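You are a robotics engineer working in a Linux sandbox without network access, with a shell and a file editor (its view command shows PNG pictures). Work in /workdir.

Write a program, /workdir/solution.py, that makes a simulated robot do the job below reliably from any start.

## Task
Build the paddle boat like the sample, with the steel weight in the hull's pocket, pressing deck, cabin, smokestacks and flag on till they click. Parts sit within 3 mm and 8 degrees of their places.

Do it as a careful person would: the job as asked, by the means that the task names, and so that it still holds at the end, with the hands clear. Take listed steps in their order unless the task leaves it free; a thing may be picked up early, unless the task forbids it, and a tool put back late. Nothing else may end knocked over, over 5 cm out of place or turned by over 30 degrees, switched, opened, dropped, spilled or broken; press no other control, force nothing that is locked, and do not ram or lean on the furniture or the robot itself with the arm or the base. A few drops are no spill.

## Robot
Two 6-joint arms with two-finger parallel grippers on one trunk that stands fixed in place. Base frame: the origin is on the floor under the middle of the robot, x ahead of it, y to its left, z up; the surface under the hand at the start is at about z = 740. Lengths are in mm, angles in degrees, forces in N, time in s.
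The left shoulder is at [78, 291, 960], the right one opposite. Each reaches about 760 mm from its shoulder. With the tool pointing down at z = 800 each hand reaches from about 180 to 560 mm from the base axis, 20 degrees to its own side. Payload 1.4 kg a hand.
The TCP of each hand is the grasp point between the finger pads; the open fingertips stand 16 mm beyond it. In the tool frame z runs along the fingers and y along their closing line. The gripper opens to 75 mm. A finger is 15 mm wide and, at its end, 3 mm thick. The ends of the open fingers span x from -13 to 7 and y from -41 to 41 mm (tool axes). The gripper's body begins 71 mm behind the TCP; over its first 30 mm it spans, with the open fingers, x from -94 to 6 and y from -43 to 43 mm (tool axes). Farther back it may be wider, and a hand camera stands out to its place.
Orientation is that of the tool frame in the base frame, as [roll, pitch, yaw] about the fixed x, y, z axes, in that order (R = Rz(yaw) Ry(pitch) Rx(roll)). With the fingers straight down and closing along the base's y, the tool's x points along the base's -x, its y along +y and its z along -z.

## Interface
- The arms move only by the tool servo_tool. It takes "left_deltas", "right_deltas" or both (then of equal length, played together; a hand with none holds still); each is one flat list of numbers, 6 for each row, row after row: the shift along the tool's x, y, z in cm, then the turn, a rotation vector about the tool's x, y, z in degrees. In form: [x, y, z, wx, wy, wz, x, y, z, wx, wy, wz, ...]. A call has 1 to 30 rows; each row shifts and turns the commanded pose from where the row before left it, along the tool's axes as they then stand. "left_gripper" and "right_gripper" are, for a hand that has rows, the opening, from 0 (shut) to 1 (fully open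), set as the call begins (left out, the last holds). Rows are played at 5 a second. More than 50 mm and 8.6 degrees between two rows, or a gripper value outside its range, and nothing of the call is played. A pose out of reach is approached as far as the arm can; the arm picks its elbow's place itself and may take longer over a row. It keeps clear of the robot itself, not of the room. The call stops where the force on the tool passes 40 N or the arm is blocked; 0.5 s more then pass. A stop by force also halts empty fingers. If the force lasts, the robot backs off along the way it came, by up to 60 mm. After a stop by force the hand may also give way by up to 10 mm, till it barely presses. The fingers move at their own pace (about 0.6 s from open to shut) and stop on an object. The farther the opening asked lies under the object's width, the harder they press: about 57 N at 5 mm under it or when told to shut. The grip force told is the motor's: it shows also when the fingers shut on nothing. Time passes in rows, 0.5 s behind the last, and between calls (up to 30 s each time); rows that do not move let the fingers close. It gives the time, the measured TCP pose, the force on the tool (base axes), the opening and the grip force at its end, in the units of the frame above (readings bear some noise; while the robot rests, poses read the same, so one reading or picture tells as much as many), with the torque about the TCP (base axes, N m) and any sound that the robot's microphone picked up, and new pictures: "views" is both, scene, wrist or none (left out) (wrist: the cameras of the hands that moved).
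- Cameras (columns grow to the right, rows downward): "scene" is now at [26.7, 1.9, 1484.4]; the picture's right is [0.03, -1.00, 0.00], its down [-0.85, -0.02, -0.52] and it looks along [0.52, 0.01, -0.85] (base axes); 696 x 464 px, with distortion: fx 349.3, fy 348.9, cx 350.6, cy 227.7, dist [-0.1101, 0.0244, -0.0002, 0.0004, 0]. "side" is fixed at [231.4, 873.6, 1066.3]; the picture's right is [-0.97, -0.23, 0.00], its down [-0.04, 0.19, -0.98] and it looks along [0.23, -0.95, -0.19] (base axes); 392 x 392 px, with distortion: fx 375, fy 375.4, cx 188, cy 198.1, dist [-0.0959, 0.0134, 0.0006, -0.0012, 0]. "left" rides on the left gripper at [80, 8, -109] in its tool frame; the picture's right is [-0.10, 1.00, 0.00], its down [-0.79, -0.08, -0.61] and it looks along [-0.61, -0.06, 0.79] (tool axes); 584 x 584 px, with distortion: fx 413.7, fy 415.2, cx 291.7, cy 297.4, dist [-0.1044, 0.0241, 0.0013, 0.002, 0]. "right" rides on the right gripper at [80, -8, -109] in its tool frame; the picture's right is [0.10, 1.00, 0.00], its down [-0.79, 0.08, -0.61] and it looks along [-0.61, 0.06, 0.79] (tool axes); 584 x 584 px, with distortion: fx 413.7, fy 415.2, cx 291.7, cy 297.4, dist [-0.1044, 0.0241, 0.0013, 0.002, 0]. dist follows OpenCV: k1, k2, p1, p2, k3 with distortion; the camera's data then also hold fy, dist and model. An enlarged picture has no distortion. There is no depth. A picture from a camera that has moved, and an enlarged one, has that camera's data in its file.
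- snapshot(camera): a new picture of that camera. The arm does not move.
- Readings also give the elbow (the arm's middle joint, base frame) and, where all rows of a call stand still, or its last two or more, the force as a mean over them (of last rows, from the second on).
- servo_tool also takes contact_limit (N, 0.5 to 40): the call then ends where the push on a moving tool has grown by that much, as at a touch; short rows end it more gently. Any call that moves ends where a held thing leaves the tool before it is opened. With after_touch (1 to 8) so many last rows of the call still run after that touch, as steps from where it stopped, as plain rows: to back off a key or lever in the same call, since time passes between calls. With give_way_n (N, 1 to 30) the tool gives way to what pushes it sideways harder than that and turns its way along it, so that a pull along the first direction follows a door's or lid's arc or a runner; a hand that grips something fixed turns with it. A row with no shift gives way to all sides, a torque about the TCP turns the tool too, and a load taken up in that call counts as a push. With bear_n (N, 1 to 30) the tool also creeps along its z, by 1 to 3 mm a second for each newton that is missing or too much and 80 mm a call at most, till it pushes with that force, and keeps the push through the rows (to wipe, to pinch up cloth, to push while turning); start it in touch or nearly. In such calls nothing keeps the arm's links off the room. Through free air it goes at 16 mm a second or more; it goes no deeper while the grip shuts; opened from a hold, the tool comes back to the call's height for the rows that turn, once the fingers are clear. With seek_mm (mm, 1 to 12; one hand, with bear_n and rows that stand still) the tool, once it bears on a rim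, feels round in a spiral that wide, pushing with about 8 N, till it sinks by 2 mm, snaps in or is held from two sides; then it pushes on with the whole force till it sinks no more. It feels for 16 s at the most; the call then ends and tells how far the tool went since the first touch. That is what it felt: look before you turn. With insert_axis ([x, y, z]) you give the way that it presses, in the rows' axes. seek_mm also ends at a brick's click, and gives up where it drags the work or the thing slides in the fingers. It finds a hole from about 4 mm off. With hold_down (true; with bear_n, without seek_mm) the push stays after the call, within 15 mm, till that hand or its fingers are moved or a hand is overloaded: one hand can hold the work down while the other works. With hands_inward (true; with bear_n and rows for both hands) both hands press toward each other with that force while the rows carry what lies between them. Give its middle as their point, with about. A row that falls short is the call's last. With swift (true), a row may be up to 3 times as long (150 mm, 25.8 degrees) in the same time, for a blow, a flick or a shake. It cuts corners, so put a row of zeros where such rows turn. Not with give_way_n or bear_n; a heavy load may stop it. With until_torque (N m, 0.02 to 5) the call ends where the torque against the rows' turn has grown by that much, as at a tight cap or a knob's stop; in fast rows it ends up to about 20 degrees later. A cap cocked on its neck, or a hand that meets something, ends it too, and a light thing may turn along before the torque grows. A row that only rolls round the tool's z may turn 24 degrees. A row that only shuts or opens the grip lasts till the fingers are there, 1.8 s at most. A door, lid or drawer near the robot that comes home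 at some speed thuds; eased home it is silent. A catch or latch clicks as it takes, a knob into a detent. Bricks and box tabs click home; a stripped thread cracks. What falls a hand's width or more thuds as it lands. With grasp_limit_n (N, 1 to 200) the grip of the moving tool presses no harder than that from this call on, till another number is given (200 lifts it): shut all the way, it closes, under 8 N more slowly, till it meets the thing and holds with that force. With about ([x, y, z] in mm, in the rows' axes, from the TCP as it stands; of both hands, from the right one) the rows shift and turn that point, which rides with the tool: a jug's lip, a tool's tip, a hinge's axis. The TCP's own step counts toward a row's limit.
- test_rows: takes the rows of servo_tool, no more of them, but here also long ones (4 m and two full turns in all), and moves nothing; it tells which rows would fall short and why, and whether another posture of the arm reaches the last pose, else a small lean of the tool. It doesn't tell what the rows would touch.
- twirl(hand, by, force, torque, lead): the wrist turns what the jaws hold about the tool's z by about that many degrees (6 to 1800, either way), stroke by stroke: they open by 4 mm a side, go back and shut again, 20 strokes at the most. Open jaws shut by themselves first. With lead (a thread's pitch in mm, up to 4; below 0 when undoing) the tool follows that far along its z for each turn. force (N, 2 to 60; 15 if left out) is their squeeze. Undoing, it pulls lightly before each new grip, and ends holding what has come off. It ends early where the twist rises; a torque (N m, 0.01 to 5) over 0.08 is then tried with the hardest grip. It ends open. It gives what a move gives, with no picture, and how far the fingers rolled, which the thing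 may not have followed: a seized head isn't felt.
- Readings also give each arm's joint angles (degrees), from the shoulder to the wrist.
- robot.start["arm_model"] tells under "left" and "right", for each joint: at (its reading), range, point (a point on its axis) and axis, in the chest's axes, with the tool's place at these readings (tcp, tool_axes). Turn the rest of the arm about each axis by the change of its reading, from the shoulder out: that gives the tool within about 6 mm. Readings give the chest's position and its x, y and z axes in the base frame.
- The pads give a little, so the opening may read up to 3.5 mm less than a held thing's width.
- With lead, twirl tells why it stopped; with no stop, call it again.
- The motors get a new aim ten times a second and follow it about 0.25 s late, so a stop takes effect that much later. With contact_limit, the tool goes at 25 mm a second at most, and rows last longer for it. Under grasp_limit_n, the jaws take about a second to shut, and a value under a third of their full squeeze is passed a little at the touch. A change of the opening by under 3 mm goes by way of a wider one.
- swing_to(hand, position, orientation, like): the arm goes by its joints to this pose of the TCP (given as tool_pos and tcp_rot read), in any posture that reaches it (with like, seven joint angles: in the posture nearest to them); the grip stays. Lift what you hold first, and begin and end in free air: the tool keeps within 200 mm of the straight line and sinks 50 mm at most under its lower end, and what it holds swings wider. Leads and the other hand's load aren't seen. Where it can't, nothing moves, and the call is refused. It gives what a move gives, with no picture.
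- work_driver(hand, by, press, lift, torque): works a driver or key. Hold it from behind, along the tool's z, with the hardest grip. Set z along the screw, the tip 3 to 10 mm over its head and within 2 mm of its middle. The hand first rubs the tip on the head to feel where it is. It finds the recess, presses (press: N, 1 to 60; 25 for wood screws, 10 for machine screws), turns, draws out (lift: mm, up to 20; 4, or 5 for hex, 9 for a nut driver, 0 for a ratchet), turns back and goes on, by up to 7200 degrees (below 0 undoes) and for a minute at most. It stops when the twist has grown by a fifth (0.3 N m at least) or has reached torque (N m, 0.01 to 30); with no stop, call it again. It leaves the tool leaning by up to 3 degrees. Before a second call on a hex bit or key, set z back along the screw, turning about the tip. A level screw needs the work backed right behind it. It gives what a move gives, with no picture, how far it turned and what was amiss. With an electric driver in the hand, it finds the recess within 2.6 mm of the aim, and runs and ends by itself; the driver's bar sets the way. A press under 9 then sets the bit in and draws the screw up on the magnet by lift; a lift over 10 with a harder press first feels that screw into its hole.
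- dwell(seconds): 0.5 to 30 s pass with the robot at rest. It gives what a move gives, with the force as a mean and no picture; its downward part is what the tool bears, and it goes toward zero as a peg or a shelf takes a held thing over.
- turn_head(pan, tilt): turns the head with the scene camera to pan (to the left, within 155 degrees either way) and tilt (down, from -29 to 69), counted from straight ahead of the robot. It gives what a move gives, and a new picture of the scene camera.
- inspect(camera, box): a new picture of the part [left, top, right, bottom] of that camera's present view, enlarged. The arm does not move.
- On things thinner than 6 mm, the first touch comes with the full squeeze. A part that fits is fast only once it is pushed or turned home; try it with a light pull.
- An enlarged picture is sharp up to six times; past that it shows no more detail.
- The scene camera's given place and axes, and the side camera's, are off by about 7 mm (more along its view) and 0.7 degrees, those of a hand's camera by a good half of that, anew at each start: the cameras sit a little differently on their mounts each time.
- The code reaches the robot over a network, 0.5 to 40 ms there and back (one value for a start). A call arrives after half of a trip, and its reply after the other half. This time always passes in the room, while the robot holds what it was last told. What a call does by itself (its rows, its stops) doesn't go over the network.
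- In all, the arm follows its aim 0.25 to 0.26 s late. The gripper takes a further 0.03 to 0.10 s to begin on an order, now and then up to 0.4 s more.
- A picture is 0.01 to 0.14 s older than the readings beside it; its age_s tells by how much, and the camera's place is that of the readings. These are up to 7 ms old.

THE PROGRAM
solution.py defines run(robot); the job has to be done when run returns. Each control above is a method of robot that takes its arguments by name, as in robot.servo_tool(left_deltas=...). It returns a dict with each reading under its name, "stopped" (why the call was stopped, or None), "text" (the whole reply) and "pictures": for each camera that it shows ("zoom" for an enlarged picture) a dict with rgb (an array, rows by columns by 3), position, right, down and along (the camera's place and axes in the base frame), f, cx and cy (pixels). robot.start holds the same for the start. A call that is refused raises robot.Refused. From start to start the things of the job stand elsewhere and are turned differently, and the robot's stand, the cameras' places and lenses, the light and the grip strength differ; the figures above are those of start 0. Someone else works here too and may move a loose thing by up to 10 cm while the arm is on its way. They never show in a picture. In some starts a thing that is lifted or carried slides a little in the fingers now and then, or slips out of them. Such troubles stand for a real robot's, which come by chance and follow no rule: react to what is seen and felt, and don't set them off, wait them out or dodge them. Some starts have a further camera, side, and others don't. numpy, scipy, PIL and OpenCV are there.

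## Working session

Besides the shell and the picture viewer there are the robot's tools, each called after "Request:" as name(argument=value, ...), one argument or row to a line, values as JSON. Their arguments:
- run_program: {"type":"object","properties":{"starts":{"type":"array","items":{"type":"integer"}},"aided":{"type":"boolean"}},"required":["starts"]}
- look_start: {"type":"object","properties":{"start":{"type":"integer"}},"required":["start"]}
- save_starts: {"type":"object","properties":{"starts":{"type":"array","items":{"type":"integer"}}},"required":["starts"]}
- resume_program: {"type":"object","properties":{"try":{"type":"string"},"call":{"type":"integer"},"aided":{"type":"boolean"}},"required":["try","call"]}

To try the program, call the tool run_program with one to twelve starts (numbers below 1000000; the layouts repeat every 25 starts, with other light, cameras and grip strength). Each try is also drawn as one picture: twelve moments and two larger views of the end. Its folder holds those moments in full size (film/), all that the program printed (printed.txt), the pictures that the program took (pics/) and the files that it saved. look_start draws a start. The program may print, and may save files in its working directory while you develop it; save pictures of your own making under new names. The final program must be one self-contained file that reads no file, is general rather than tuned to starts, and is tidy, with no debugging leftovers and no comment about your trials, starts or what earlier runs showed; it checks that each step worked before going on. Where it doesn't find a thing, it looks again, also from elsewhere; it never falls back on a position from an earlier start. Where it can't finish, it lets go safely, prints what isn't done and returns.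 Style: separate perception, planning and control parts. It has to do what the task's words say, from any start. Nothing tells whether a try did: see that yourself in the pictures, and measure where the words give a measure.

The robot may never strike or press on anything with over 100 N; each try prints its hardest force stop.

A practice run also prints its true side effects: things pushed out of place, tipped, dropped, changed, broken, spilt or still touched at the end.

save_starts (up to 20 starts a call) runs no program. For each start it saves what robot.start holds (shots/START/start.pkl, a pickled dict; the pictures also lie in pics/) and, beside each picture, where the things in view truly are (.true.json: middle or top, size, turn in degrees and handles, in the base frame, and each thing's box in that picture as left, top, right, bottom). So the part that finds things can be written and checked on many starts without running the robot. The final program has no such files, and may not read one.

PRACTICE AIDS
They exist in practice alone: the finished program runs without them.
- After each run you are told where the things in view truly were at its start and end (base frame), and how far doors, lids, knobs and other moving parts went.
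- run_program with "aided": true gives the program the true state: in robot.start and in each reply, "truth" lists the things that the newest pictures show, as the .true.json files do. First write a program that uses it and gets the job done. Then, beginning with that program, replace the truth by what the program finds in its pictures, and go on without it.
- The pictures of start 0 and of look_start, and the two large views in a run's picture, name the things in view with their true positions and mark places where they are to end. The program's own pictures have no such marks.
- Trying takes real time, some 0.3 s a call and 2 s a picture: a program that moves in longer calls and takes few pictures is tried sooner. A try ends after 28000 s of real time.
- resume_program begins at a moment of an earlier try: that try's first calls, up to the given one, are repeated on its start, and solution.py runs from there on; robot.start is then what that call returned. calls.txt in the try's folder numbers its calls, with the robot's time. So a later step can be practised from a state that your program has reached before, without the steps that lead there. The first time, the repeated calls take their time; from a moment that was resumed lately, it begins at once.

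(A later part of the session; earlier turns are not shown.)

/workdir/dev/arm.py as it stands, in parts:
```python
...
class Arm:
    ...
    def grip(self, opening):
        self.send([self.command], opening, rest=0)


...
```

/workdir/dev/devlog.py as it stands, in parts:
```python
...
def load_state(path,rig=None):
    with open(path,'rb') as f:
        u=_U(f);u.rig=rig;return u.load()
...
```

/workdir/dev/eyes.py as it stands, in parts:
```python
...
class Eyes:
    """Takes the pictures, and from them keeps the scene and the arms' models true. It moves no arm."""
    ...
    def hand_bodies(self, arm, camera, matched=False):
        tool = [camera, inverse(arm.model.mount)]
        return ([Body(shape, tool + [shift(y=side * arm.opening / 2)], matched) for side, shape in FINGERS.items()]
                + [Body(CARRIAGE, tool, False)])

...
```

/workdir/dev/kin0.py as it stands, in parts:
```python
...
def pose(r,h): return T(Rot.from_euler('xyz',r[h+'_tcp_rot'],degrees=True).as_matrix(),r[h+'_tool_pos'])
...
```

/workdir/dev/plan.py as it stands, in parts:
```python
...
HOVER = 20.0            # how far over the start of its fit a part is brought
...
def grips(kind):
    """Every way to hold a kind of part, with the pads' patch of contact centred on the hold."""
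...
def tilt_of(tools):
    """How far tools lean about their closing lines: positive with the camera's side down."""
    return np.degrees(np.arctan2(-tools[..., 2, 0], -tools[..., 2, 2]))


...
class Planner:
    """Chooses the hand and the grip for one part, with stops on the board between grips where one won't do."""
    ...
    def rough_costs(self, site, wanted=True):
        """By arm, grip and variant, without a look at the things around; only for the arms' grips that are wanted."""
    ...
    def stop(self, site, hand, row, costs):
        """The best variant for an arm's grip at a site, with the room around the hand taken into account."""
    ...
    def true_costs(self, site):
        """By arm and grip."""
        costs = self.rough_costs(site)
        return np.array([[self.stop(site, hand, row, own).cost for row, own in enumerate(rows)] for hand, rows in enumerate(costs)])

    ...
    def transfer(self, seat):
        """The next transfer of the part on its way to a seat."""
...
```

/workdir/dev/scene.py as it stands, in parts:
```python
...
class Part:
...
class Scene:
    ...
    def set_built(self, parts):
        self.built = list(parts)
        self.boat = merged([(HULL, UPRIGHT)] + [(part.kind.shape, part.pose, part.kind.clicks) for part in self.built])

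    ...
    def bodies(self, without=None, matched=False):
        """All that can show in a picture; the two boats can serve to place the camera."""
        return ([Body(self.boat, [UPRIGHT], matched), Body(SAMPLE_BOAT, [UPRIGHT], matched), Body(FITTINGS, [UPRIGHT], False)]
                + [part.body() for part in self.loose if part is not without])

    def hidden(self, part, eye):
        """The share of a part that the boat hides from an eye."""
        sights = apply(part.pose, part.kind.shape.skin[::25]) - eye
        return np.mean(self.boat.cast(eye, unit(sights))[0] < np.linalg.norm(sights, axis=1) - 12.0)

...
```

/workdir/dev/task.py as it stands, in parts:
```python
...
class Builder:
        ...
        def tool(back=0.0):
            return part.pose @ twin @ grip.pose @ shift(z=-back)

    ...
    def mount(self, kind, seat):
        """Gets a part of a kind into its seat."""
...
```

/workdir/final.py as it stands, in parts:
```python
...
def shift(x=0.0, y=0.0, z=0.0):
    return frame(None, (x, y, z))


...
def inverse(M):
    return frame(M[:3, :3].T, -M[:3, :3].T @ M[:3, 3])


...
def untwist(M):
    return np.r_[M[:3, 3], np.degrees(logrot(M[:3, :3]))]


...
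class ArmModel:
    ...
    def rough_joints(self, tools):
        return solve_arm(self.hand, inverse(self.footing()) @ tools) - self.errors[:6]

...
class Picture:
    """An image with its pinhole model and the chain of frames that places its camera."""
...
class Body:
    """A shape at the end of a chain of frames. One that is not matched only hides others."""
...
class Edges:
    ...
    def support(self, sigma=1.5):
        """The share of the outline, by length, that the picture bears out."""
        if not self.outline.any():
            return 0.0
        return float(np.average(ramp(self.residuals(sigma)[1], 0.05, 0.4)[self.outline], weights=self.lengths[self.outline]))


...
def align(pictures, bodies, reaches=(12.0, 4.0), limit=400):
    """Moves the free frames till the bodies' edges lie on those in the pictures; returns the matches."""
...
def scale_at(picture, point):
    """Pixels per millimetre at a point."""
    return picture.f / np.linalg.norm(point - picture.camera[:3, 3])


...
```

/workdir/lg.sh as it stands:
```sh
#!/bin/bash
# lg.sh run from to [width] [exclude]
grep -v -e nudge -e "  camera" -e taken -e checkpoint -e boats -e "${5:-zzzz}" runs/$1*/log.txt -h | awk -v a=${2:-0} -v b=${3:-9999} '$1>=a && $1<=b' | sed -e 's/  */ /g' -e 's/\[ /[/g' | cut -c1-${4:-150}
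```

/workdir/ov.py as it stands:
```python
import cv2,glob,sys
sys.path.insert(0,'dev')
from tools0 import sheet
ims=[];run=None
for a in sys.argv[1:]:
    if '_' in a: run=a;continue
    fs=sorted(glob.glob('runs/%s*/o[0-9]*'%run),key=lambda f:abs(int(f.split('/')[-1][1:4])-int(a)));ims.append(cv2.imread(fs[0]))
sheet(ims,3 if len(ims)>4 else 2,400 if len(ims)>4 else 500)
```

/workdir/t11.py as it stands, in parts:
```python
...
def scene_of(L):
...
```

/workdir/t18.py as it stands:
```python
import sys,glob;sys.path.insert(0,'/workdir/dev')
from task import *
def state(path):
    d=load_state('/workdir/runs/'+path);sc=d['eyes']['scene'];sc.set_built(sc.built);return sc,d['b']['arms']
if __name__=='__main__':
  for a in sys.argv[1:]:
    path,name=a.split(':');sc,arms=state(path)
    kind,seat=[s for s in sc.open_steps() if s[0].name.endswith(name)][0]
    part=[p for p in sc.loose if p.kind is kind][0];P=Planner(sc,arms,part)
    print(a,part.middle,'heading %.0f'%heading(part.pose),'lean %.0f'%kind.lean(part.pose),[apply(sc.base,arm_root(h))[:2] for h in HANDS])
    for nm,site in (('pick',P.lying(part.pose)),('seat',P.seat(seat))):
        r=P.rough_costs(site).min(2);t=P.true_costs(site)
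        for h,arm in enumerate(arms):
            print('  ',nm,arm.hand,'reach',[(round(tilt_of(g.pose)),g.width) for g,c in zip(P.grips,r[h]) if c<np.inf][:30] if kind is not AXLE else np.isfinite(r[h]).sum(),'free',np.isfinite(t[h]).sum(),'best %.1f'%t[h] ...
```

```bash
cd /workdir && cat > t19.py <<'E'
from t18 import *
for path in ('024_start113/c051.pkl','024_start118/c080.pkl'):
    sc,arms=state(path)
    kind,seat=BUILD_ORDER[1]
    part=[p for p in sc.loose if p.kind is kind][0]
    for snap in (0,1):
        if snap: sc.built[0].pose=BUILD_ORDER[0][1];sc.set_built(sc.built)
        P=Planner(sc,arms,part)
        t=P.true_costs(P.seat(seat));print(path,snap,np.isfinite(t).sum(1),t.min(1))
        try:
            T=P.transfer(seat);print(T.cost,T.arm.hand,T.final,T.grip.width)
        except Setback as e: print(e)
E
python t19.py; ./lg.sh 024_start112 27 62 170; ./lg.sh 024_start119 27 80 170
```

```text
024_start113/c051.pkl 0 [0 0] [inf inf]
no grip reaches the paddle wheel axle
024_start113/c051.pkl 1 [ 0 12] [inf  1.]
2.1885811841077256 right True 6
024_start118/c080.pkl 0 [0 0] [inf inf]
no grip reaches the paddle wheel axle
024_start118/c080.pkl 1 [10  8] [1.4 2.2]
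1.604026844517864 left True 6
 27 51 calibrated right 3 [-0.1 0.1 0. 1.9 -0.1 -1.3 4.4 0.4 -2.7 -0.1 -1. -0.5 0. -0.2 -0.2 0. 0. 0. ]
 27 51 PLAN steel weight left 5.14 final True w 18 42.00 25.00 [-268.6 -151.1 -0.2] tilt [7.4 25. ]
 30 60 sight steel weight 0.98 [-1.3 -0.9 2.1 -2.9 -0.1 0. ] [96.5]
 32 62 sight steel weight 0.97 [-0.2 0.2 0.1 1.7 1.2 0.1] [87.]
 33 64 settle 0 [0.6 0.5 0.5 -0.1 0. -0.3]
 34 65 gripped 17.30 18
 37 72 sight steel weight 0.98 [0.6 0.6 -1.9 0.1 -1. 2.2] [68.3 9.1]
 41 77 settle 3 [0.1 0.1 -0.3 -0. 0.3 -0. ]
 42 77 sight steel weight 0.85 [-0.6 -0.3 1.2 0.4 2.3 -2. ] [61.8 93.2]
 42 77 lined 5.71 [1.4 1.3 -0.7 0.5 2.3 2.2]
 45 80 settle 2 [-0.1 0.4 -1.2 0.7 0.6 0.1]
 46 80 sight steel weight 0.93 [0.1 -0. 0. 0. 0.1 -0.2] [77.8 94.1]
 46 80 lined 6.33 [0.1 0.1 -1.3 0.7 0.8 0.3]
 50 90 sight steel weight 0.98 [-0. 0.1 -0. -0. 0.3 0. ] [58.6 56.1]
 50 90 sunk 0.80 [0. 0.] [4. -0.8 1.6 0.5 0.3 -0.4] [-0.8 0.7 2.2]
 52 92 sight steel weight 0.97 [-0.1 -0. -0. -0. 0.4 -0. ] [67.3 16.8]
 52 92 lowered [1.2 2. 1.9 0.5 -0.4 -0.1] [0.1 -1.5 1.5]
 58 98 settle 5 [-1.3 -6.9 -4.3 -1.2 0.3 -0.3]
 60 100 sight steel weight 0.95 [-0. 0. -0. -0. 0.1 -0. ] [59.5 40.7]
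 60 100 lowered [0.9 5.8 0.6 0.6 -0.8 0.3] [-7.1 1.7 3.6]
 60 100 SETBACK a pose is out of reach
 60 100 SETBACK a pose is out of reach
 60 100 SETBACK a pose is out of reach
 60 100 SETBACK a pose is out of reach
 60 100 SETBACK a pose is out of reach
 60 100 SETBACK a pose is out of reach
 60 100 SETBACK a pose is out of reach
 60 100 SETBACK a pose is out of reach
 60 100 SETBACK a pose is out of reach
 27 50 calibrated right 3 [-0.1 0.1 0.1 -0.4 -1.8 -0.5 5.6 -1.1 -1. -0.2 -1. -0.4 0. 0.1 0.1 -0. 0.1 0. ]
 27 50 PLAN steel weight left 4.51 final True w 40 64.00 64.00 [95.1 -127.9 5.4] tilt [24.9 25. ]
 30 61 sight steel weight 0.96 [0.4 -1.4 -0.1 0.4 -0.2 -0.1] [85.7]
 32 62 sight steel weight 0.94 [0.3 -0.8 -0. -0.1 -0.1 0.4] [84.]
 39 70 settle 6 [0.3 0.4 0.4 0.1 -0.1 0.3]
 40 70 gripped 38.80 40
 43 76 sight steel weight 1.00 [0.4 0.7 0.1 1.1 0. 0.4] [95.7 88.7]
 46 79 settle 2 [-0.2 0.5 2.5 0.4 0.2 0.1]
 47 79 sight steel weight 1.00 [-0.1 -0.1 -0.2 -0.6 -0. 0. ] [99.9 86.8]
 47 79 lined 3.25 [-0.8 -0.9 1.7 1. 0.3 0.2]
 48 80 settle 1 [0.2 0.6 -1.2 1.3 -0.1 0.5]
 49 80 sight steel weight 1.00 [-0. -0. -0. -0.2 -0. 0. ] [100. 90.9]
 49 80 lined 6.02 [0.3 0.6 -1. 1.5 -0.1 0.5]
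 53 91 sight steel weight 0.87 [-0. -0.2 -0. 1.1 0. 0.1] [71.1 89.5]
 53 91 sunk 0.80 [0. 0.] [-0.7 0.3 1.8 1.1 -0.8 0.1] [-3.7 0.8 1. ]
 55 92 sight steel weight 0.95 [-0. -0.2 0.1 -0.5 0.1 -0.1] [84.6 82.3]
 55 92 lowered [-0.5 1.3 2.2 -0.1 0.1 0. ] [0.7 0.1 0.4]
 57 94 sight steel weight 0.90 [-0. -0. -0. -0.1 0. -0. ] [79.1 25.8]
 57 94 lowered [-0.5 3.4 1.3 -0.2 0.3 -0.1] [0.7 -0.1 3.5]
 63 100 settle 5 [-1.9 -5.5 -2.2 0.4 0.1 -0.4]
 65 102 sight steel weight 0.48 [-0. -0.1 0.1 0.1 -0.1 0.1] [93.6 8.9]
 65 102 lowered [-0.1 2.1 -3.1 -1.2 0.1 0.6] [-5.6 1.8 3.4]
 71 108 settle 5 [-1.1 -4.4 -6.2 0.9 0. -0.1]
 73 110 sight steel weight 0.70 [0. 0. 0. -0. -0. 0.] [47.1 0.2]
 76 113 sight steel weight 0.02 [0.2 0.2 0.1 -0.2 0.8 -1.5] [0.9 0. ]
 77 113 search steel weight [(np.float64(0.5793313960566653), array([-9.2, 48.1, 9. ]))]
 77 113 SETBACK the steel weight did not stay where it was put
 79 120 search steel weight [(np.float64(0.5834583574101024), array([34.4, 49.3, 9. ]))]
 79 120 SETBACK no grip reaches the steel weight
 79 120 PLAN steel weight left 6.45 final False w 40 64.00 64.00 [34.4 49.3 9. ] tilt [40. 20.]
```

```bash
cd /workdir && cat t11.py t17.py; ls runs | awk -F_ '{print $2}' | sort | uniq -c | tr '\n' ' '; grep -n -i -e "hull" all_truth.txt | head -30 | cut -c1-150
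```

```text
import sys;sys.path.insert(0,'/workdir/dev')
from plan import *
import truth,time,re
exec(open('t8.py').read().split('import truth,glob,time,re')[1].split('import os')[0])
class A: pass
def scene_of(L):
    T=truth.hull(L);sc=Scene(inverse(T));arms=[]
    for h in HANDS:
        a=A();a.hand=h;a.model=ArmModel(h,sc.base,np.eye(4));a.model.errors[:]=0;arms.append(a)
    for name,c,yaw,tilt in TR[L]:
        for kind in (WEIGHT,AXLE,DECK,RING,CABIN,STACK,FLAG):
            if name.endswith(kind.name):
                rest=kind.rests[1] if 80<tilt<100 and kind is not AXLE else UPRIGHT
                M=inverse(T)@shift(*c)@turn(2,yaw)@rest@shift(*-kind.shape.centre)
                ps=resting(kind.shape,M);want=0 if kind is AXLE or tilt>80 else tilt
                P=min(ps,key=lambda P:abs(apply(P,kind.shape.centre)[2]-(c[2]-752))+.3*abs(kind.lean(P)-want)*(kind is not AXLE))
                sc.loose.append(Part(kind,P))
    return sc,arms
if __name__=='__main__':
  for L in map(int,sys.argv[1:]):
    sc,arms=scene_of(L);out=[];t0=time.time()
    for kind,seat in BUILD_ORDER:
        ps=[p for p in sc.loose if p.kind is kind]
        if not ps: out.append(kind.name[-4:]+' none');sc.set_built(sc.built+[Part(kind,seat)]);continue
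        part=ps[0];s=kind.name[-4:]
        for i in range(4):
            try: t=Planner(sc,arms,part).transfer(seat)
            except Setback: s+=' FAIL';break
            s+=' %s%.1f(%.0f>%.0f w%.0f)'%(t.arm.hand[0].upper(),t.cost,tilt_of(t.pick.pose@t.grip.pose),tilt_of(t.drop.pose@t.grip.pose),t.grip.width);part.pose=t.drop.rest
            if t.final:break
        out.append(s);sc.loose.remove(part);sc.set_built(sc.built+[Part(kind,seat)])
    print(L,'%.0fs'%(time.time()-t0),' | '.join(out),flush=True)
import sys,glob;sys.path.insert(0,'dev')
from task import *
for f in sorted(glob.glob('runs/024_start*')):
    out=[]
    for v in sorted(glob.glob(f+'/v*.pkl'))[::1]:
        d=load_state(v);a=d['arm']
        if a.held is not None: out.append((a.held.kind.name[-4:],a.hand[0],a.q[2],*(a.command-a.q)[1:4]))
    import itertools
    print(f[-3:],' | '.join('%s %s e%.0f lag3 %.1f..%.1f'%(k[0],k[1],np.median([r[2] for r in g]),min(r[4] for r in g),max(r[4] for r in g)) for k,g in ((k,list(g)) for k,g in itertools.groupby(out,key=lambda r:r[:2]))))
     11 start0       1 start101       1 start102       1 start103       1 start111       1 start112       1 start113       1 start116       1 start117       1 start118       1 start119       1 start123       1 start124       2 start21       1 start26       1 start27       1 start28       5 start33       1 start38       1 start40       1 start41       1 start43       1 start44       1 start47       1 start54       4 start55       1 start56       2 start58       1 start76       1 start79       2 start8       2 start80 2:    blue hull [475.0, 56.0, 766.0] [154.0, 58.0, 28.0] -90.0 0
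33:    blue hull [411.0, -260.0, 766.0] [154.0, 58.0, 28.0] -135.0 0
63:    blue hull [575.0, 56.0, 766.0] [154.0, 58.0, 28.0] -90.0 0
92:    blue hull [425.0, 6.0, 766.0] [154.0, 58.0, 28.0] -90.0 0
109:    blue hull [525.0, -94.0, 766.0] [154.0, 58.0, 28.0] -90.0 0
123:    blue hull [525.0, 56.0, 766.0] [154.0, 58.0, 28.0] -90.0 0
140:    blue hull [475.0, 6.0, 766.0] [154.0, 58.0, 28.0] -90.0 0
157:    blue hull [475.0, 56.0, 766.0] [154.0, 58.0, 28.0] -90.0 0
171:    blue hull [525.0, -44.0, 766.0] [154.0, 58.0, 28.0] -90.0 0
188:    blue hull [575.0, 56.0, 766.0] [154.0, 58.0, 28.0] -90.0 0
205:    blue hull [482.0, -331.0, 766.0] [154.0, 58.0, 28.0] -135.0 0
217:    blue hull [525.0, 56.0, 766.0] [154.0, 58.0, 28.0] -90.0 0
231:    blue hull [482.0, -331.0, 766.0] [154.0, 58.0, 28.0] -135.0 0
243:    blue hull [575.0, -44.0, 766.0] [154.0, 58.0, 28.0] -90.0 0
258:    blue hull [625.0, 6.0, 766.0] [154.0, 58.0, 28.0] -90.0 0
275:    blue hull [475.0, 6.0, 766.0] [154.0, 58.0, 28.0] -90.0 0
309:    blue hull [475.0, -44.0, 766.0] [154.0, 58.0, 28.0] -90.0 0
326:    blue hull [575.0, -44.0, 766.0] [154.0, 58.0, 28.0] -90.0 0
358:    blue hull [475.0, 56.0, 766.0] [154.0, 58.0, 28.0] -90.0 0
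375:    blue hull [525.0, 56.0, 766.0] [154.0, 58.0, 28.0] -90.0 0
```

```bash
cd /workdir && cat > t20.py <<'E'
from t11 import *
from task import *
d=load_state('runs/024_start117/c026.pkl');mount={a.hand:a.model.rated_mount for a in d['b']['arms']}
for L in map(int,sys.argv[2:]):
    sc,arms=scene_of(L);print('layout',L,inverse(sc.base)[:3,3])
    for a in arms: a.model.rated_mount=mount[a.hand]
    for kind,seat in BUILD_ORDER:
        part=[p for p in sc.loose if p.kind is kind][0]
        if any(kind.name.endswith(n) for n in sys.argv[1].split(',')):
            P=Planner(sc,arms,part);site=P.seat(seat);t=P.true_costs(site);r=P.rough_costs(site)
            rows=[]
            for h,row in np.argwhere(np.isfinite(t)):
                s=P.stop(site,h,row,r[h,row]);g=P.grips[row];tool=s.pose@g.pose;q=arms[h].model.rough_joints(tool)
                qh=arms[h].model.rough_joints(shift(z=HOVER+kind.lead)@tool)
                rows.append((t[h,row]+g.cost,'%s w%d t%d c%.1f el%.0f/%.0f j5 %.0f j6 %.0f hid %.2f op%d'%(arms[h].hand[0],g.width,round(tilt_of(g.pose)),t[h,row]+g.cost,q[2],qh[2],q[4],q[5],sc.hidden(Part(kind,seat),(tool@arms[h].model.mount)[:3,3]),s.opening)))
            print(' ',kind.name);[print('     ',x[1]) for x in sorted(rows)[:9]]
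        sc.loose.remove(part);sc.set_built(sc.built+[Part(kind,seat)])
E
python t20.py weight 12 17 19 21 22 13; ./lg.sh 024_start117 26 120 170
```

```text
layout 12 [575.  56. 752.]
  steel weight
      l w18 t-20 c3.1 el38/36 j5 71 j6 105 hid 0.00 op28
      l w18 t-15 c3.3 el32/28 j5 76 j6 106 hid 0.00 op28
      l w40 t25 c4.1 el54/51 j5 100 j6 23 hid 0.48 op64
      l w18 t-25 c4.1 el42/41 j5 66 j6 104 hid 0.00 op25
      l w40 t20 c4.2 el38/34 j5 98 j6 23 hid 0.33 op64
      l w18 t35 c4.3 el36/32 j5 57 j6 -69 hid 0.22 op28
      l w40 t30 c4.4 el65/63 j5 103 j6 23 hid 0.67 op64
      l w18 t40 c5.0 el42/40 j5 52 j6 -70 hid 0.52 op28
      l w40 t35 c5.2 el74/73 j5 105 j6 22 hid 0.85 op64
layout 17 [625.   6. 752.]
  steel weight
      l w40 t40 c6.4 el46/44 j5 108 j6 23 hid 0.89 op64
      l w40 t45 c7.0 el58/57 j5 111 j6 22 hid 0.89 op64
      r w40 t45 c7.9 el36/34 j5 114 j6 26 hid 0.89 op64
      l w40 t50 c8.7 el67/66 j5 113 j6 21 hid 0.96 op64
      r w40 t50 c9.1 el50/49 j5 116 j6 24 hid 0.89 op64
layout 19 [575.  56. 752.]
  steel weight
      l w18 t-20 c3.1 el38/36 j5 71 j6 105 hid 0.00 op28
      l w18 t-15 c3.3 el32/28 j5 76 j6 106 hid 0.00 op28
      l w40 t25 c4.1 el54/51 j5 100 j6 23 hid 0.48 op64
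      l w18 t-25 c4.1 el42/41 j5 66 j6 104 hid 0.00 op25
      l w40 t20 c4.2 el38/34 j5 98 j6 23 hid 0.33 op64
      l w18 t35 c4.3 el36/32 j5 57 j6 -69 hid 0.22 op28
      l w40 t30 c4.4 el65/63 j5 103 j6 23 hid 0.67 op64
      l w18 t40 c5.0 el42/40 j5 52 j6 -70 hid 0.52 op28
      l w40 t35 c5.2 el74/73 j5 105 j6 22 hid 0.85 op64
layout 21 [575. -44. 752.]
  steel weight
      r w40 t30 c4.8 el50/48 j5 105 j6 27 hid 0.59 op64
      r w18 t45 c4.8 el39/37 j5 48 j6 -63 hid 0.00 op28
      r w40 t25 c5.0 el33/28 j5 102 j6 27 hid 0.33 op64
      r w40 t35 c5.1 el62/60 j5 107 j6 27 hid 0.70 op64
      r w40 t40 c5.7 el71/70 j5 110 j6 26 hid 0.85 op64
      l w40 t35 c6.1 el42/39 j5 110 j6 31 hid 0.85 op64
      l w40 t40 c6.2 el55/53 j5 113 j6 30 hid 0.89 op64
      r w18 t-25 c6.3 el31/28 j5 66 j6 109 hid 0.00 op25
      r w40 t45 c6.7 el78/77 j5 113 j6 25 hid 0.89 op64
layout 22 [625.  56. 752.]
  steel weight
      l w40 t35 c5.7 el50/48 j5 104 j6 20 hid 0.85 op64
      l w40 t40 c5.9 el62/60 j5 106 j6 20 hid 0.89 op64
      l w40 t30 c6.1 el31/26 j5 102 j6 21 hid 0.67 op64
      l w40 t45 c6.7 el71/70 j5 108 j6 19 hid 0.89 op64
      l w40 t50 c8.7 el78/78 j5 110 j6 17 hid 0.96 op64
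layout 13 [ 482. -331.  752.]
  steel weight
      r w18 t0 c0.5 el73/71 j5 90 j6 -43 hid 0.00 op34
      r w18 t5 c0.6 el79/78 j5 86 j6 -45 hid 0.00 op34
      r w18 t10 c0.7 el85/84 j5 83 j6 -46 hid 0.00 op34
      r w18 t-5 c0.9 el66/64 j5 93 j6 -42 hid 0.00 op34
      r w18 t15 c1.0 el91/89 j5 79 j6 -47 hid 0.00 op34
      r w18 t20 c1.2 el96/94 j5 75 j6 -47 hid 0.00 op28
      r w18 t-10 c1.5 el58/56 j5 97 j6 -41 hid 0.00 op28
      r w18 t25 c1.6 el100/99 j5 71 j6 -48 hid 0.00 op28
      r w40 t0 c1.9 el71/70 j5 90 j6 39 hid 0.00 op64
 26 48 calibrated right 3 [-0.1 0.1 0. -0. 0.2 -1.8 -6.9 1.1 -1.8 -0. -0.9 -0.6 -0.1 -0.2 -0.2 0. 0. 0. ]
 26 48 PLAN steel weight left 7.12 final True w 40 64.00 64.00 [-43.3 -128.8 5.5] tilt [39.9 40. ]
 29 57 sight steel weight 1.00 [0.2 -1.2 0.1 -0. -0.2 -0.2] [91.6 86.9]
 31 58 sight steel weight 1.00 [0.3 0.4 -0.2 0.1 -0. 0.1] [91.7 77.8]
 34 62 settle 2 [-0.8 0.3 1. 0.2 0.3 0.1]
 35 63 gripped 38.80 40
 38 68 sight steel weight 0.96 [-0.1 0.8 0. 2.8 1.4 -0.1] [82.1 86.6]
 41 72 settle 2 [0.2 0.5 1.3 0.7 0.1 0.1]
 42 72 sight steel weight 0.85 [-0.1 1.3 3.9 -5.8 0.2 -0.2] [39.4 75.6]
 42 72 lined 6.70 [1.3 0.1 -1.7 6.8 -0.4 0.6]
 47 78 settle 4 [0.1 0.7 -1.7 0.2 0.2 -0. ]
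 48 78 sight steel weight 0.56 [-0. 0.6 3.3 -3.3 2.2 -0.4] [31.4 72.8]
 48 78 lined 10.58 [1.5 1.3 -5.6 3.6 -2.1 0.4]
 59 89 settle 10 [1.2 0.6 -0.4 0.4 -0.8 -0.4]
 60 89 sight steel weight 0.39 [-0. 0.2 1. -2. 0.8 -0.2] [44.5 81.3]
 60 89 lined 7.10 [1.9 -0.7 -2.1 2.6 -1.8 -0.2]
 71 100 settle 10 [1.7 0.1 -3.2 0.3 -0.5 -0.1]
 72 100 sight steel weight 0.39 [-0. -0. -0.1 -0.1 0. -0. ] [5.4 79.6]
 72 100 lined 8.65 [1.9 -0.4 -3.6 0.4 -0.6 -0.1]
 83 110 settle 10 [1.5 -0.5 -3.6 0.4 -0.6 -0.1]
 84 110 sight steel weight 0.43 [-0. -0. -0.2 -0.2 0.1 -0. ] [27.5 79.2]
 84 110 lined 8.47 [1.7 -0.8 -3.5 0.6 -0.7 -0.1]
 94 120 settle 10 [1.7 -0.8 -3.5 0.6 -0.7 -0.1]
 95 120 sight steel weight 0.44 [-0. -0. -0.1 -0.1 0. -0. ] [35.6 78.9]
 95 120 lined 8.37 [1.6 -1. -3.4 0.7 -0.7 -0.1]
 99 129 sight steel weight 0.64 [-0.1 0.2 2.1 -2.8 0.3 -0.2] [33.7 81.5]
 99 129 sunk 0.80 [0. 0.] [0.8 3.3 14.7 -1.2 0. 0. ] [-4.3 3. 3.9]
111 142 settle 10 [0.6 -2.2 -4. 0.7 0.4 -0.1]
112 142 sight steel weight 0.59 [-0. 0. 1.2 -0.6 2.5 0. ] [30.4 76.8]
112 142 lined 9.58 [4.5 -3.1 -4.6 1.3 -2.4 -0.2]
```

```bash
cd /workdir && python ov.py 024_start112 50 52 60 024_start119 57 65 024_start117 48
```

```text
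(no output)
```

View /workdir/v/a.png

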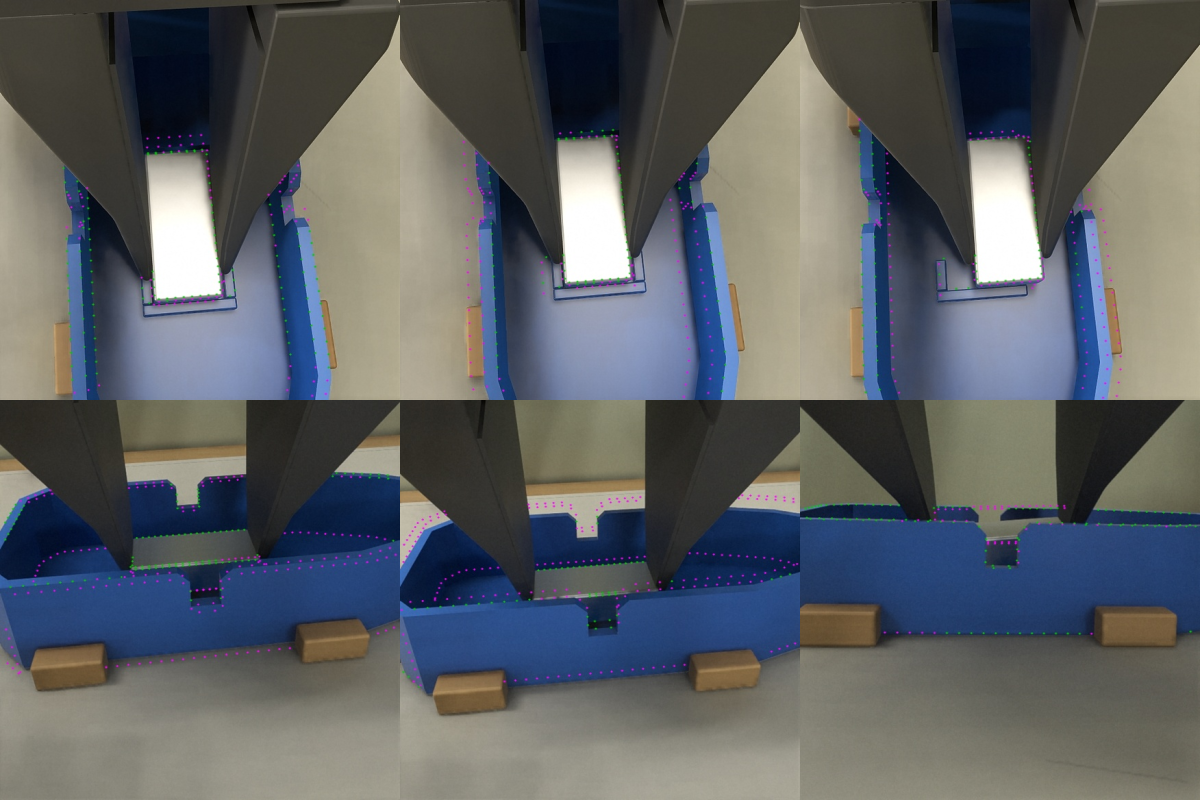

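```bash
cd /workdir && cat > t21.py <<'E'
import sys,glob,time;sys.path.insert(0,'/workdir/dev')
from task import *
from multiprocessing import Pool
def load(v):
    d=load_state(v);sc=d['scene'];sc.set_built(sc.built);arm=d['arm'];cam=d['camera']
    pic=Picture(d['data'],[cam],d['white'][arm.hand])
    hand=Eyes.hand_bodies(None,arm,cam)
    if arm.held is not None: hand.append(Body(arm.held.kind.shape,[cam,inverse(arm.model.mount),arm.held.pose],False))
    return d,sc,arm,cam,pic,hand
def sup(ms):
    L=np.array([m.lengths[m.outline].sum() for m in ms]);
    return (L@[m.support() for m in ms]/(L.sum()+1e-6) if len(ms) else 0),L.sum()
def job(v):
    d,sc,arm,cam,pic,hand=load(v)
    if arm.held is None: return None
    B=sc.bodies(matched=True)+hand;start=cam.M.copy();s=scale_at(pic,arm.tool[:3,3]);out=[]
    for reaches in ((1.5,1.1,0.8),(4,2,1),(7,4,2,1)):
        cam.M=start;t=time.time()
        ms=align([pic],B,np.array(reaches)*s,250);a,L=sup(ms)
        out.append((a,untwist(inverse(start@inverse(arm.model.mount))@cam.M@inverse(arm.model.mount))[:3],time.time()-t))
    return v[5:],arm.held.kind.name[-4:],L/s,out
if __name__=='__main__':
    vs=sorted(sum([glob.glob(f'runs/{a}*/v*.pkl') for a in sys.argv[1:]],[]))
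    with Pool(8) as p: R=[r for r in p.map(job,vs) if r]
    S=np.array([[o[0] for o in r[3]] for r in R]);print(len(R),'low',(S<.55).sum(0),(S.max(1)<.55).sum(),'time',np.mean([[o[2] for o in r[3]] for r in R],0)*1000, 'pct',np.percentile(S.max(1),[2,5,10,25,50])*100)
    for r in R:
        s=[o[0] for o in r[3]]
        if max(s)-min(s)>.15 or max(s)<.55: print(r[0],r[1],'%.0f'%r[2],*['%.2f %s'%o[:2] for o in r[3]])
E
nproc; OMP_NUM_THREADS=1 python t21.py 024 022 | cut -c1-150 | head -70
```

```text
2
553 low [55 43 40] 39 time [115.9 117.5 157.2] pct [33.2 49.6 60.4 71.4 81.5]
022_start79/v110.pkl deck 0 0.00 [ 0. -0. -0.] 0.00 [ 0. -0. -0.] 0.00 [ 0. -0. -0.]
022_start79/v121.pkl deck 0 0.00 [0.3 0.1 0.3] 0.00 [0.3 0.1 0.3] 0.00 [0.3 0.1 0.3]
022_start79/v127.pkl deck 0 0.00 [0.4 0.5 0.2] 0.00 [0.4 0.5 0.2] 0.00 [0.4 0.5 0.2]
022_start79/v132.pkl deck 0 0.00 [ 0.3 -0.3  0.1] 0.00 [ 0.3 -0.3  0.1] 0.00 [ 0.3 -0.3  0.1]
022_start79/v136.pkl deck 47 0.35 [ 0.  -0.   0.1] 0.35 [ 0.  -0.   0.1] 0.74 [ 0.2 -0.2  0.2]
024_start102/v285.pkl tack 396 0.48 [ 0.2 -0.2  0.2] 0.46 [ 0.2 -0.2  0.2] 0.45 [ 0.2 -0.2  0.2]
024_start102/v297.pkl tack 429 0.49 [ 0.2 -0.2 -0.3] 0.49 [ 0.2 -0.2 -0.3] 0.49 [ 0.2 -0.2 -0.3]
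024_start102/v299.pkl tack 407 0.47 [-0.5  0.1  0.1] 0.47 [-0.5  0.1  0.1] 0.46 [-0.5  0.1  0.1]
024_start102/v302.pkl tack 428 0.50 [ 0.4  0.5 -0.1] 0.50 [ 0.4  0.5 -0.1] 0.50 [ 0.4  0.5 -0.1]
024_start103/v045.pkl ight 241 0.09 [ 0.7 -0.3  0.7] 0.84 [ 2.8 -3.  -1. ] 0.84 [ 2.8 -3.  -1. ]
024_start103/v099.pkl deck 35 0.49 [ 0.2 -0.1  0. ] 0.51 [ 0.4 -0.   0.1] 0.52 [ 0.3 -0.   0. ]
024_start103/v108.pkl deck 34 0.50 [-0.1 -0.1  0. ] 0.48 [-0.1 -0.1  0. ] 0.48 [-0.1 -0.1  0. ]
024_start103/v110.pkl deck 37 0.50 [ 0.2  0.7 -0. ] 0.50 [ 0.2  0.7 -0. ] 0.50 [ 0.2  0.7 -0. ]
024_start103/v115.pkl deck 32 0.52 [-0.1 -0.1 -0. ] 0.30 [-0.2  0.  -0.1] 0.29 [-0.2  0.  -0.1]
024_start111/v313.pkl flag 529 0.53 [-0.5  0.5  1.3] 0.52 [-0.5  0.4  1.2] 0.52 [-0.5  0.4  1.2]
024_start112/v037.pkl ight 170 0.09 [-0.3 -0.3 -0.5] 0.09 [ 1.4 -0.4  0.4] 0.09 [ 1.4 -0.4  0.4]
024_start112/v052.pkl ight 174 0.17 [-0.2 -0.  -0.4] 0.91 [-0.8  2.8 -0.2] 0.90 [-0.8  2.8 -0.2]
024_start112/v060.pkl ight 166 0.46 [-0.9 -1.6 -0.9] 0.94 [ 1.  -2.3 -4. ] 0.95 [ 1.  -2.3 -4. ]
024_start113/v045.pkl ight 271 0.18 [0.9 0.4 0.6] 0.88 [ 2.2 -2.7 -0.5] 0.88 [ 2.2 -2.7 -0.5]
024_start116/v210.pkl tack 493 0.53 [ 0.2 -0.  -0. ] 0.53 [ 0.2 -0.  -0. ] 0.53 [ 0.2 -0.  -0. ]
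024_start117/v189.pkl ight 386 0.44 [ 0.8 -0.5  1. ] 0.54 [ 1.1 -1.5  1.2] 0.53 [ 1.1 -1.5  1.2]
024_start117/v201.pkl ight 285 0.47 [-0.5 -1.1 -0.8] 0.48 [-0.5 -1.1 -0.8] 0.48 [-0.5 -1.1 -0.8]
024_start117/v213.pkl ight 275 0.50 [ 0.5 -0.8 -0.2] 0.49 [ 0.5 -0.8 -0.2] 0.49 [ 0.5 -0.8 -0.2]
024_start117/v225.pkl ight 265 0.51 [ 0.   0.8 -0. ] 0.50 [-0.   0.8 -0. ] 0.50 [-0.   0.8 -0. ]
024_start117/v237.pkl ight 268 0.50 [-0.4  0.4 -0.2] 0.49 [-0.4  0.5 -0.2] 0.50 [-0.3  0.4 -0.3]
024_start117/v249.pkl ight 270 0.48 [0.2 0.4 0.1] 0.48 [0.2 0.4 0.1] 0.48 [0.2 0.4 0.1]
024_start117/v273.pkl ight 283 0.38 [0.5 0.  0.2] 0.38 [0.5 0.  0.2] 0.13 [1.6 0.1 0.9]
024_start117/v278.pkl ight 309 0.35 [ 0.1 -0.4 -0. ] 0.35 [ 0.1 -0.5 -0. ] 0.35 [ 0.1 -0.5 -0. ]
024_start117/v282.pkl ight 316 0.02 [-0.1 -0.5 -0.1] 0.32 [-0.9 -0.6 -0.7] 0.32 [-0.9 -0.6 -0.7]
024_start117/v285.pkl ight 317 0.31 [-0.1 -0.1 -0.2] 0.30 [-0.1 -0.1 -0.2] 0.31 [-0.1 -0.1 -0.2]
024_start117/v288.pkl ight 320 0.33 [ 0.2 -0.2 -0. ] 0.33 [ 0.2 -0.2 -0. ] 0.32 [ 0.2 -0.2 -0. ]
024_start117/v294.pkl ight 355 0.29 [0.7 0.1 0.4] 0.28 [0.7 0.1 0.4] 0.28 [0.7 0.1 0.4]
024_start117/v300.pkl ight 288 0.36 [-0.4  0.3 -0.3] 0.35 [-0.3  0.3 -0.4] 0.35 [-0.3  0.3 -0.3]
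024_start117/v303.pkl ight 82 0.38 [-0.2  0.1 -0.2] 0.40 [-0.2 -0.  -0.2] 0.40 [-0.2 -0.  -0.2]
024_start117/v317.pkl ight 286 0.33 [0.3 0.2 0.2] 0.32 [0.3 0.2 0.2] 0.11 [1.4 0.2 0.6]
024_start117/v321.pkl ight 309 0.35 [ 0.3 -0.1  0.2] 0.35 [ 0.4 -0.1  0.2] 0.35 [ 0.4 -0.1  0.2]
024_start117/v326.pkl ight 293 0.36 [-1.  -0.3 -0.9] 0.33 [-0.9 -0.4 -0.9] 0.33 [-0.8 -0.4 -1. ]
024_start118/v056.pkl ight 314 0.05 [ 0.8 -0.7 -0.1] 0.90 [-1.8 -0.9 -0.6] 0.90 [-1.8 -0.9 -0.6]
024_start118/v059.pkl ight 319 0.09 [ 0.   1.  -0.5] 0.88 [-2.5  0.8 -1.1] 0.88 [-2.5  0.8 -1.1]
024_start118/v062.pkl ight 316 0.09 [ 0.1 -0.1  0.2] 0.89 [-2.3 -0.2 -0.6] 0.89 [-2.3 -0.2 -0.6]
024_start119/v043.pkl ight 306 0.51 [0.7 1.3 3.5] 0.89 [4.  1.5 0.5] 0.89 [4.  1.5 0.5]
024_start119/v055.pkl ight 317 0.10 [-0.1  1.4  0. ] 0.83 [-0.9  1.4 -2.7] 0.82 [-0.9  1.4 -2.7]
024_start119/v057.pkl ight 309 0.20 [0.8 0.7 2.7] 0.89 [2.8 0.7 1.6] 0.89 [2.8 0.7 1.6]
024_start119/v065.pkl ight 313 0.03 [-0.  -0.1 -0.4] 0.03 [-0.1 -0.1 -0.5] 0.66 [-2.6  0.  -6.2]
024_start119/v073.pkl ight 360 0.00 [ 1.1 -0.   0.6] 0.04 [1.8 2.9 0.3] 0.04 [1.8 2.9 0.3]
024_start123/v046.pkl ight 320 0.36 [-0.  -0.7  1.2] 0.57 [ 0.3  3.1 -0.3] 0.87 [ 3.4  3.1 -0.5]
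024_start123/v103.pkl deck 116 0.48 [-0.2  0.3 -0.3] 0.48 [-0.2  0.3 -0.3] 0.48 [-0.2  0.3 -0.3]
024_start123/v163.pkl abin 0 0.00 [0. 0. 0.] 0.00 [0. 0. 0.] 0.00 [0. 0. 0.]
024_start124/v043.pkl ight 367 0.29 [ 0.2  1.5 -0.1] 0.46 [ 0.3  2.6 -0.5] 0.81 [ 2.8  2.6 -1.9]
024_start124/v185.pkl tack 461 0.38 [-0.2  0.1 -0.3] 0.35 [-0.2  0.  -0.3] 0.35 [-0.2  0.  -0.3]
024_start124/v187.pkl tack 475 0.34 [ 0.  -0.1 -0. ] 0.34 [ 0.  -0.1 -0. ] 0.34 [ 0.  -0.1 -0. ]
024_start124/v189.pkl tack 527 0.34 [-0.1  0.2  0.1] 0.34 [-0.1  0.2  0.1] 0.34 [-0.1  0.2  0.1]
024_start124/v192.pkl tack 513 0.39 [-0.3 -0.1 -0.1] 0.39 [-0.3 -0.1 -0.1] 0.39 [-0.3 -0.1 -0.1]
```

```bash
cd /workdir && ./lg.sh 024_start111 26 110 150 settle | head -50; python ov.py 024_start111 31 38 42 024_start112 37 024_start124 187 024_start117 278
```

```text
 26 47 calibrated right 3 [-0. 0. 0.1 1.1 0.5 1.8 6.1 0.5 -1.8 0.1 -0.9 -0.1 -0. 0.1 -0. -0. 0. 0. ]
 26 47 PLAN steel weight right 7.47 final True w 18 42.00 28.00 [-139.4 -150.7 -6.5] tilt [25. 25.]
 28 53 sight steel weight 0.85 [-4.6 -1.5 0.2 -0.3 -0.3 -4.3] [49.5]
 30 55 sight steel weight 0.79 [-1.3 -0.1 0.2 -0.3 -0.3 -2.1] [48.5]
 33 58 gripped 19.20 18
 36 66 sight steel weight 0.80 [-1.6 2.1 1.6 -2. -3. -0.7] [35.1 85.1]
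 39 68 sight steel weight 0.69 [0. -0. 0. 0. 0.3 -0. ] [40.3 81.6]
 39 68 lined 5.29 [0.3 -0.7 -0.3 0.2 0.7 0.5]
 43 79 sight steel weight 0.60 [0. -0.1 0. 0. -0.1 -0.1] [31.1 81. ]
 43 79 sunk 0.80 [0. 0.] [-0.9 -3.4 5.8 -0.5 0.2 -0.6] [-7. -2.1 2.2]
 48 84 sight steel weight 0.67 [0. -0. 0. -0. -0.1 -0. ] [33.2 84.6]
 48 84 lined 2.91 [0.1 0. 2.1 0.3 -0.2 0.6]
 52 94 sight steel weight 0.65 [-0. -0.1 -0. 0. -0.1 0.1] [34.1 78.9]
 52 94 sunk 0.80 [0. 0.] [0.5 -2.9 3.1 -0.6 0.5 -0.3] [-7.7 -3.5 1.8]
 55 99 sight steel weight 0.65 [-0. -0.1 -0. 0. -0.1 0. ] [32. 79.5]
 55 99 sunk 1.30 [0. 0.] [0.4 -2.9 2.7 -0.8 0.5 -0.3] [-7.8 -3.2 2.8]
 58 104 sight steel weight 0.66 [0. -0.1 0. 0. 0.2 0.1] [31.6 78.9]
 58 104 sunk None [0. 0.] [0.2 -2.7 2.4 -0.9 0.2 -0.3] [-2.6 -0.9 2.9]
 64 110 sight steel weight 0.73 [0. 0. 0.1 -0. 0.2 -0.1] [36.6 86. ]
 64 110 lined 3.52 [-0. -0.2 1.5 0.1 0.4 0.5]
 68 121 sight steel weight 0.70 [0. -0.1 -0. 0. -0. 0.1] [32.3 79.4]
 68 121 sunk 0.80 [0. 0.] [0.3 -2.6 2.3 -0.5 -0.1 -0. ] [-8.2 -3.1 1.9]
 71 126 sight steel weight 0.75 [0. -0.1 0. 0. 0.1 -0. ] [35.6 79.9]
 71 126 sunk 1.30 [0. 0.] [0.2 -2.5 2.1 -0.5 -0.1 -0.1] [-6.6 -2.9 1.5]
 74 131 sight steel weight 0.81 [-0. -0.1 -0. 0. 0. 0. ] [36.1 79.9]
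 74 131 sunk None [0. 0.] [0.1 -2. 1.7 -0.6 -0.1 -0.1] [6. 3. 5.1]
 76 132 sight steel weight 0.84 [0. -0.1 0. 0. 0.1 -0. ] [38.2 77.9]
 76 132 lowered [-0. -1.9 1.7 -0.4 -0.1 -0. ] [6.6 2.6 3.1]
 82 138 sight steel weight 0.88 [-0. -0.1 -0. 0. 0. 0.1] [40.3 77.2]
 82 138 lowered [0.1 0.4 2.6 0.9 -0. -0.3] [1.6 0.9 2.6]
 84 139 sight steel weight 0.90 [0. -0. 0. -0. 0.2 0. ] [41.9 77. ]
 84 139 lowered [0. 0.4 2.6 1. -0.1 -0.3] [3.8 1.3 4.9]
 86 141 sight steel weight 0.90 [0. -0. -0. -0. 0.1 -0. ] [41.7 77.4]
 89 144 sight steel weight 0.89 [-0.5 -0.2 -0.2 -8.4 -0.8 0. ] [62.4 81.8]
 89 144 RESULT steel weight [0.5 0.6 2.4] 9.51 clicked False
 89 144 SETBACK the steel weight does not sit right
 89 144 PLAN steel weight right 3.80 final True w 40 64.00 64.00 [-18.5 0.6 10.9] tilt [24.5 15. ]
 91 151 sight steel weight 0.96 [-0.4 -0.1 0.5 -2.9 -0.8 1.7] [71.2 76. ]
 93 153 sight steel weight 0.97 [-0. 0.5 0.5 0.2 0.7 -0.8] [72.9 83.8]
 95 156 gripped 38.90 40
 98 160 sight steel weight 0.95 [-0.4 0.6 -0.5 0.9 -0.5 -0.1] [92.7 90.8]
101 163 sight steel weight 1.00 [0.1 -0. -0. -0.1 0. -0. ] [96.6 91.3]
101 163 lined 4.05 [-0.4 -0.5 0.9 0.2 0. 0.1]
105 174 sight steel weight 0.90 [0.1 -0. -0. -0. -0. 0. ] [78.8 17. ]
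105 174 sunk 0.80 [0. 0.] [0.2 -4.1 1.2 -0.3 0.1 0.2] [-4.5 -2.3 0.1]
107 176 sight steel weight 0.94 [0. -0.1 -0. 0.2 0. -0. ] [78.8 84.9]
107 176 lowered [0.5 -1.1 1.4 -0.1 0.1 0.1] [-7.6 -3.9 0.4]
109 177 sight steel weight 0.93 [0.2 0. -0. 0. -0. 0. ] [80.9 85.7]
109 177 lowered [0.6 -1. 1.3 -0. 0.1 0.1] [2.5 1.9 4.2]
```

View /workdir/v/a.png

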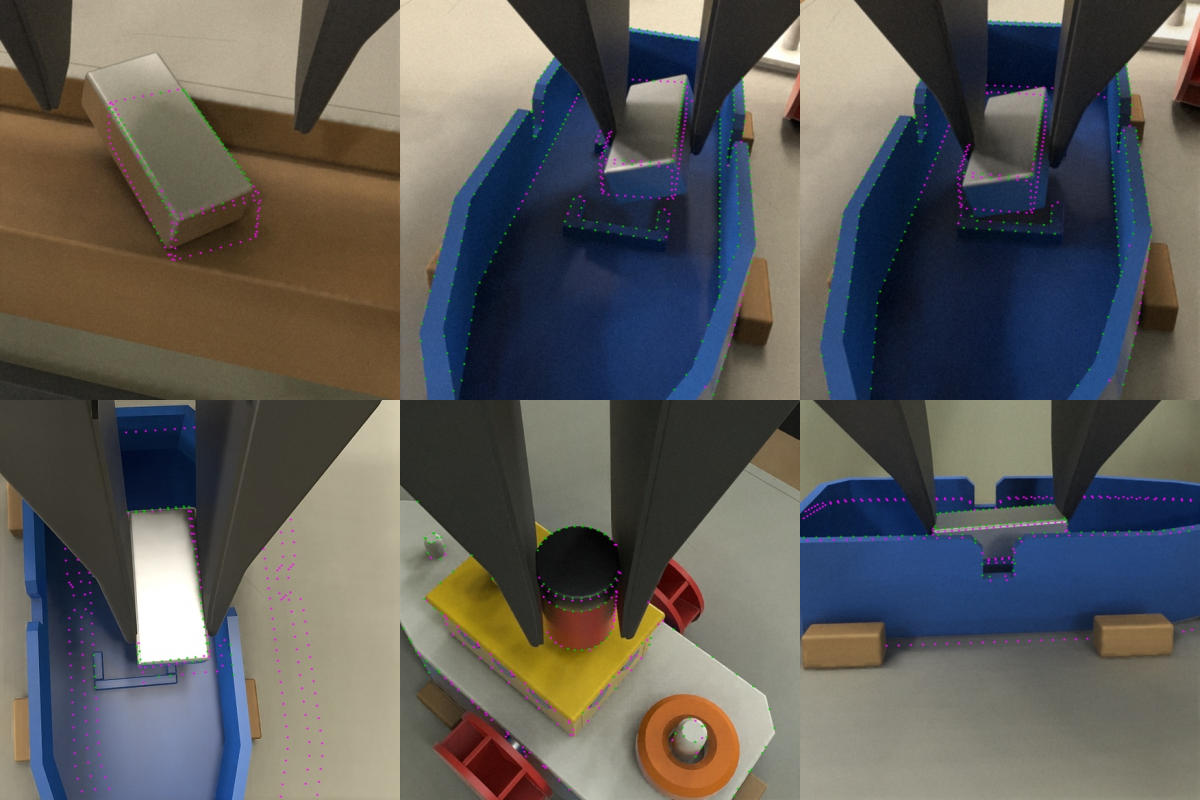

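```bash
cd /workdir && for f in runs/0{18,19,20,21,22,23,24}_*/log.txt; do awk '/PLAN/{k=$4 $5} /gripped/{print substr(k,1,4), $5, $4-$5}' $f; done | python -c "
import sys,collections
D=collections.defaultdict(list)
for l in sys.stdin:
    k,w,d=l.split();D[k,w].append(round(float(d),1))
for k,v in sorted(D.items()): print(k,sorted(v))
"; grep -e camera -e calibrated -e boats runs/024_start112/log.txt | head -24 | cut -c1-150
```

```text
('cabi', '40') [-1.1, -1.0, -1.0, -0.9, -0.9]
('cabi', '56') [-1.3, -1.3, -1.2, -1.2, -1.2, -1.2, -1.1, -0.9]
('cabi', '8') [-1.6]
('deck', '28') [-1.2, -1.1, -1.0, -1.0, -1.0, -0.9, -0.9]
('deck', '44') [-1.3, -1.2, -1.2, -1.1, -1.1, -1.1, -1.1, -1.1, -1.1, -1.1, -1.0]
('deck', '6') [-1.4]
('deck', '8') [-1.5, -1.3]
('flag', '16') [-1.6, -1.5, -1.5, -1.5, -1.5, -1.5, -1.5, -1.5, -1.5, -1.4, -1.3, -1.3, -1.3, -1.2, -0.9]
('life', '28') [-3.0, -2.6, -2.5, -1.9, -1.8, -1.8, -1.6, -1.4, -1.3, -1.3, -1.3, -1.3, -1.3]
('padd', '6') [-1.7, -1.6, -1.6, -1.6, -1.5, -1.5, -1.4, -1.4, -1.4, -1.4, -1.4, -1.4, -1.4, -1.4, -1.3, -1.3, -1.2]
('smok', '19') [-1.6, -1.6, -1.6, -1.6, -1.6, -1.6, -1.6, -1.5, -1.5, -1.5, -1.5, -1.5, -1.4, -1.4, -1.4, -1.4, -1.4, -1.4, -1.4, -1.3, -1.3, -1.3, -1.2, -1.2]
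('stee', '18') [-1.2, -1.2, -1.1, -1.1, -1.1, -1.0, -1.0, -1.0, -1.0, -0.9, -0.9, -0.9, -0.9, -0.9, -0.8, -0.8, -0.8, -0.8, -0.8, -0.7, 1.2]
('stee', '40') [-37.2, -1.2, -1.2, -1.2, -1.2, -1.2, -1.2, -1.2, -1.2, -1.2, -1.1, -1.1, -1.1, -1.1, -0.8]
 14    16 boats 0.80 [1082.3  969.6]
 14    16   camera [-12.4   1.    2.8  -1.6   2.2  -1.4]
 16    21 boats 0.90 [1368.2]
 16    21   camera [ 0.5 -0.1 -0.   0.1 -0.2 -0.2]
 19    29 boats 0.87 [1132.2  494.9]
 19    29   camera [-1.1  0.5 -1.4 -0.1  0.1 -0.1]
 19    29 calibrated left 3 [ 0.1  0.1  0.2 -2.4  0.1  2.8 -8.5  0.5  2.1 -0.1 -0.8 -0.3 -0.  -0.  -0.1  0.1 -0.  -0. ]
 22    39 boats 0.74 [973.2]
 22    39   camera [ 1.  -9.3 -0.9  0.   2.1  0.6]
 25    47 boats 0.80 [1211.4]
 25    47   camera [-0.1 -1.3 -0.6 -0.1  0.1 -0.1]
 27    51 boats 0.83 [1045.6   47.2]
 27    51   camera [-0.2  0.6  0.1  0.1 -0.   0.1]
 27    51 calibrated right 3 [-0.1  0.1  0.   1.9 -0.1 -1.3  4.4  0.4 -2.7 -0.1 -1.  -0.5  0.  -0.2 -0.2  0.   0.   0. ]
 30    60   camera [0.2 0.5 0.6 0.  0.  0.1]
 32    62   camera [-0.  0.  0. -0. -0. -0.]
 37    72   camera [-0.5 -1.2 -0.5  0.   0.   0.1]
 42    77   camera [ 1.4  1.   0.9 -0.   0.   0.1]
 46    80   camera [ 0.3  0.8  0.3  0.  -0.   0. ]
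 50    90   camera [ 0.5  1.1  0.2 -0.1  0.  -0.1]
 52    92   camera [ 0.2  1.  -0.2 -0.1  0.1 -0. ]
 60   100   camera [-0.8  1.4  0.2 -0.1 -0.1 -0. ]
```

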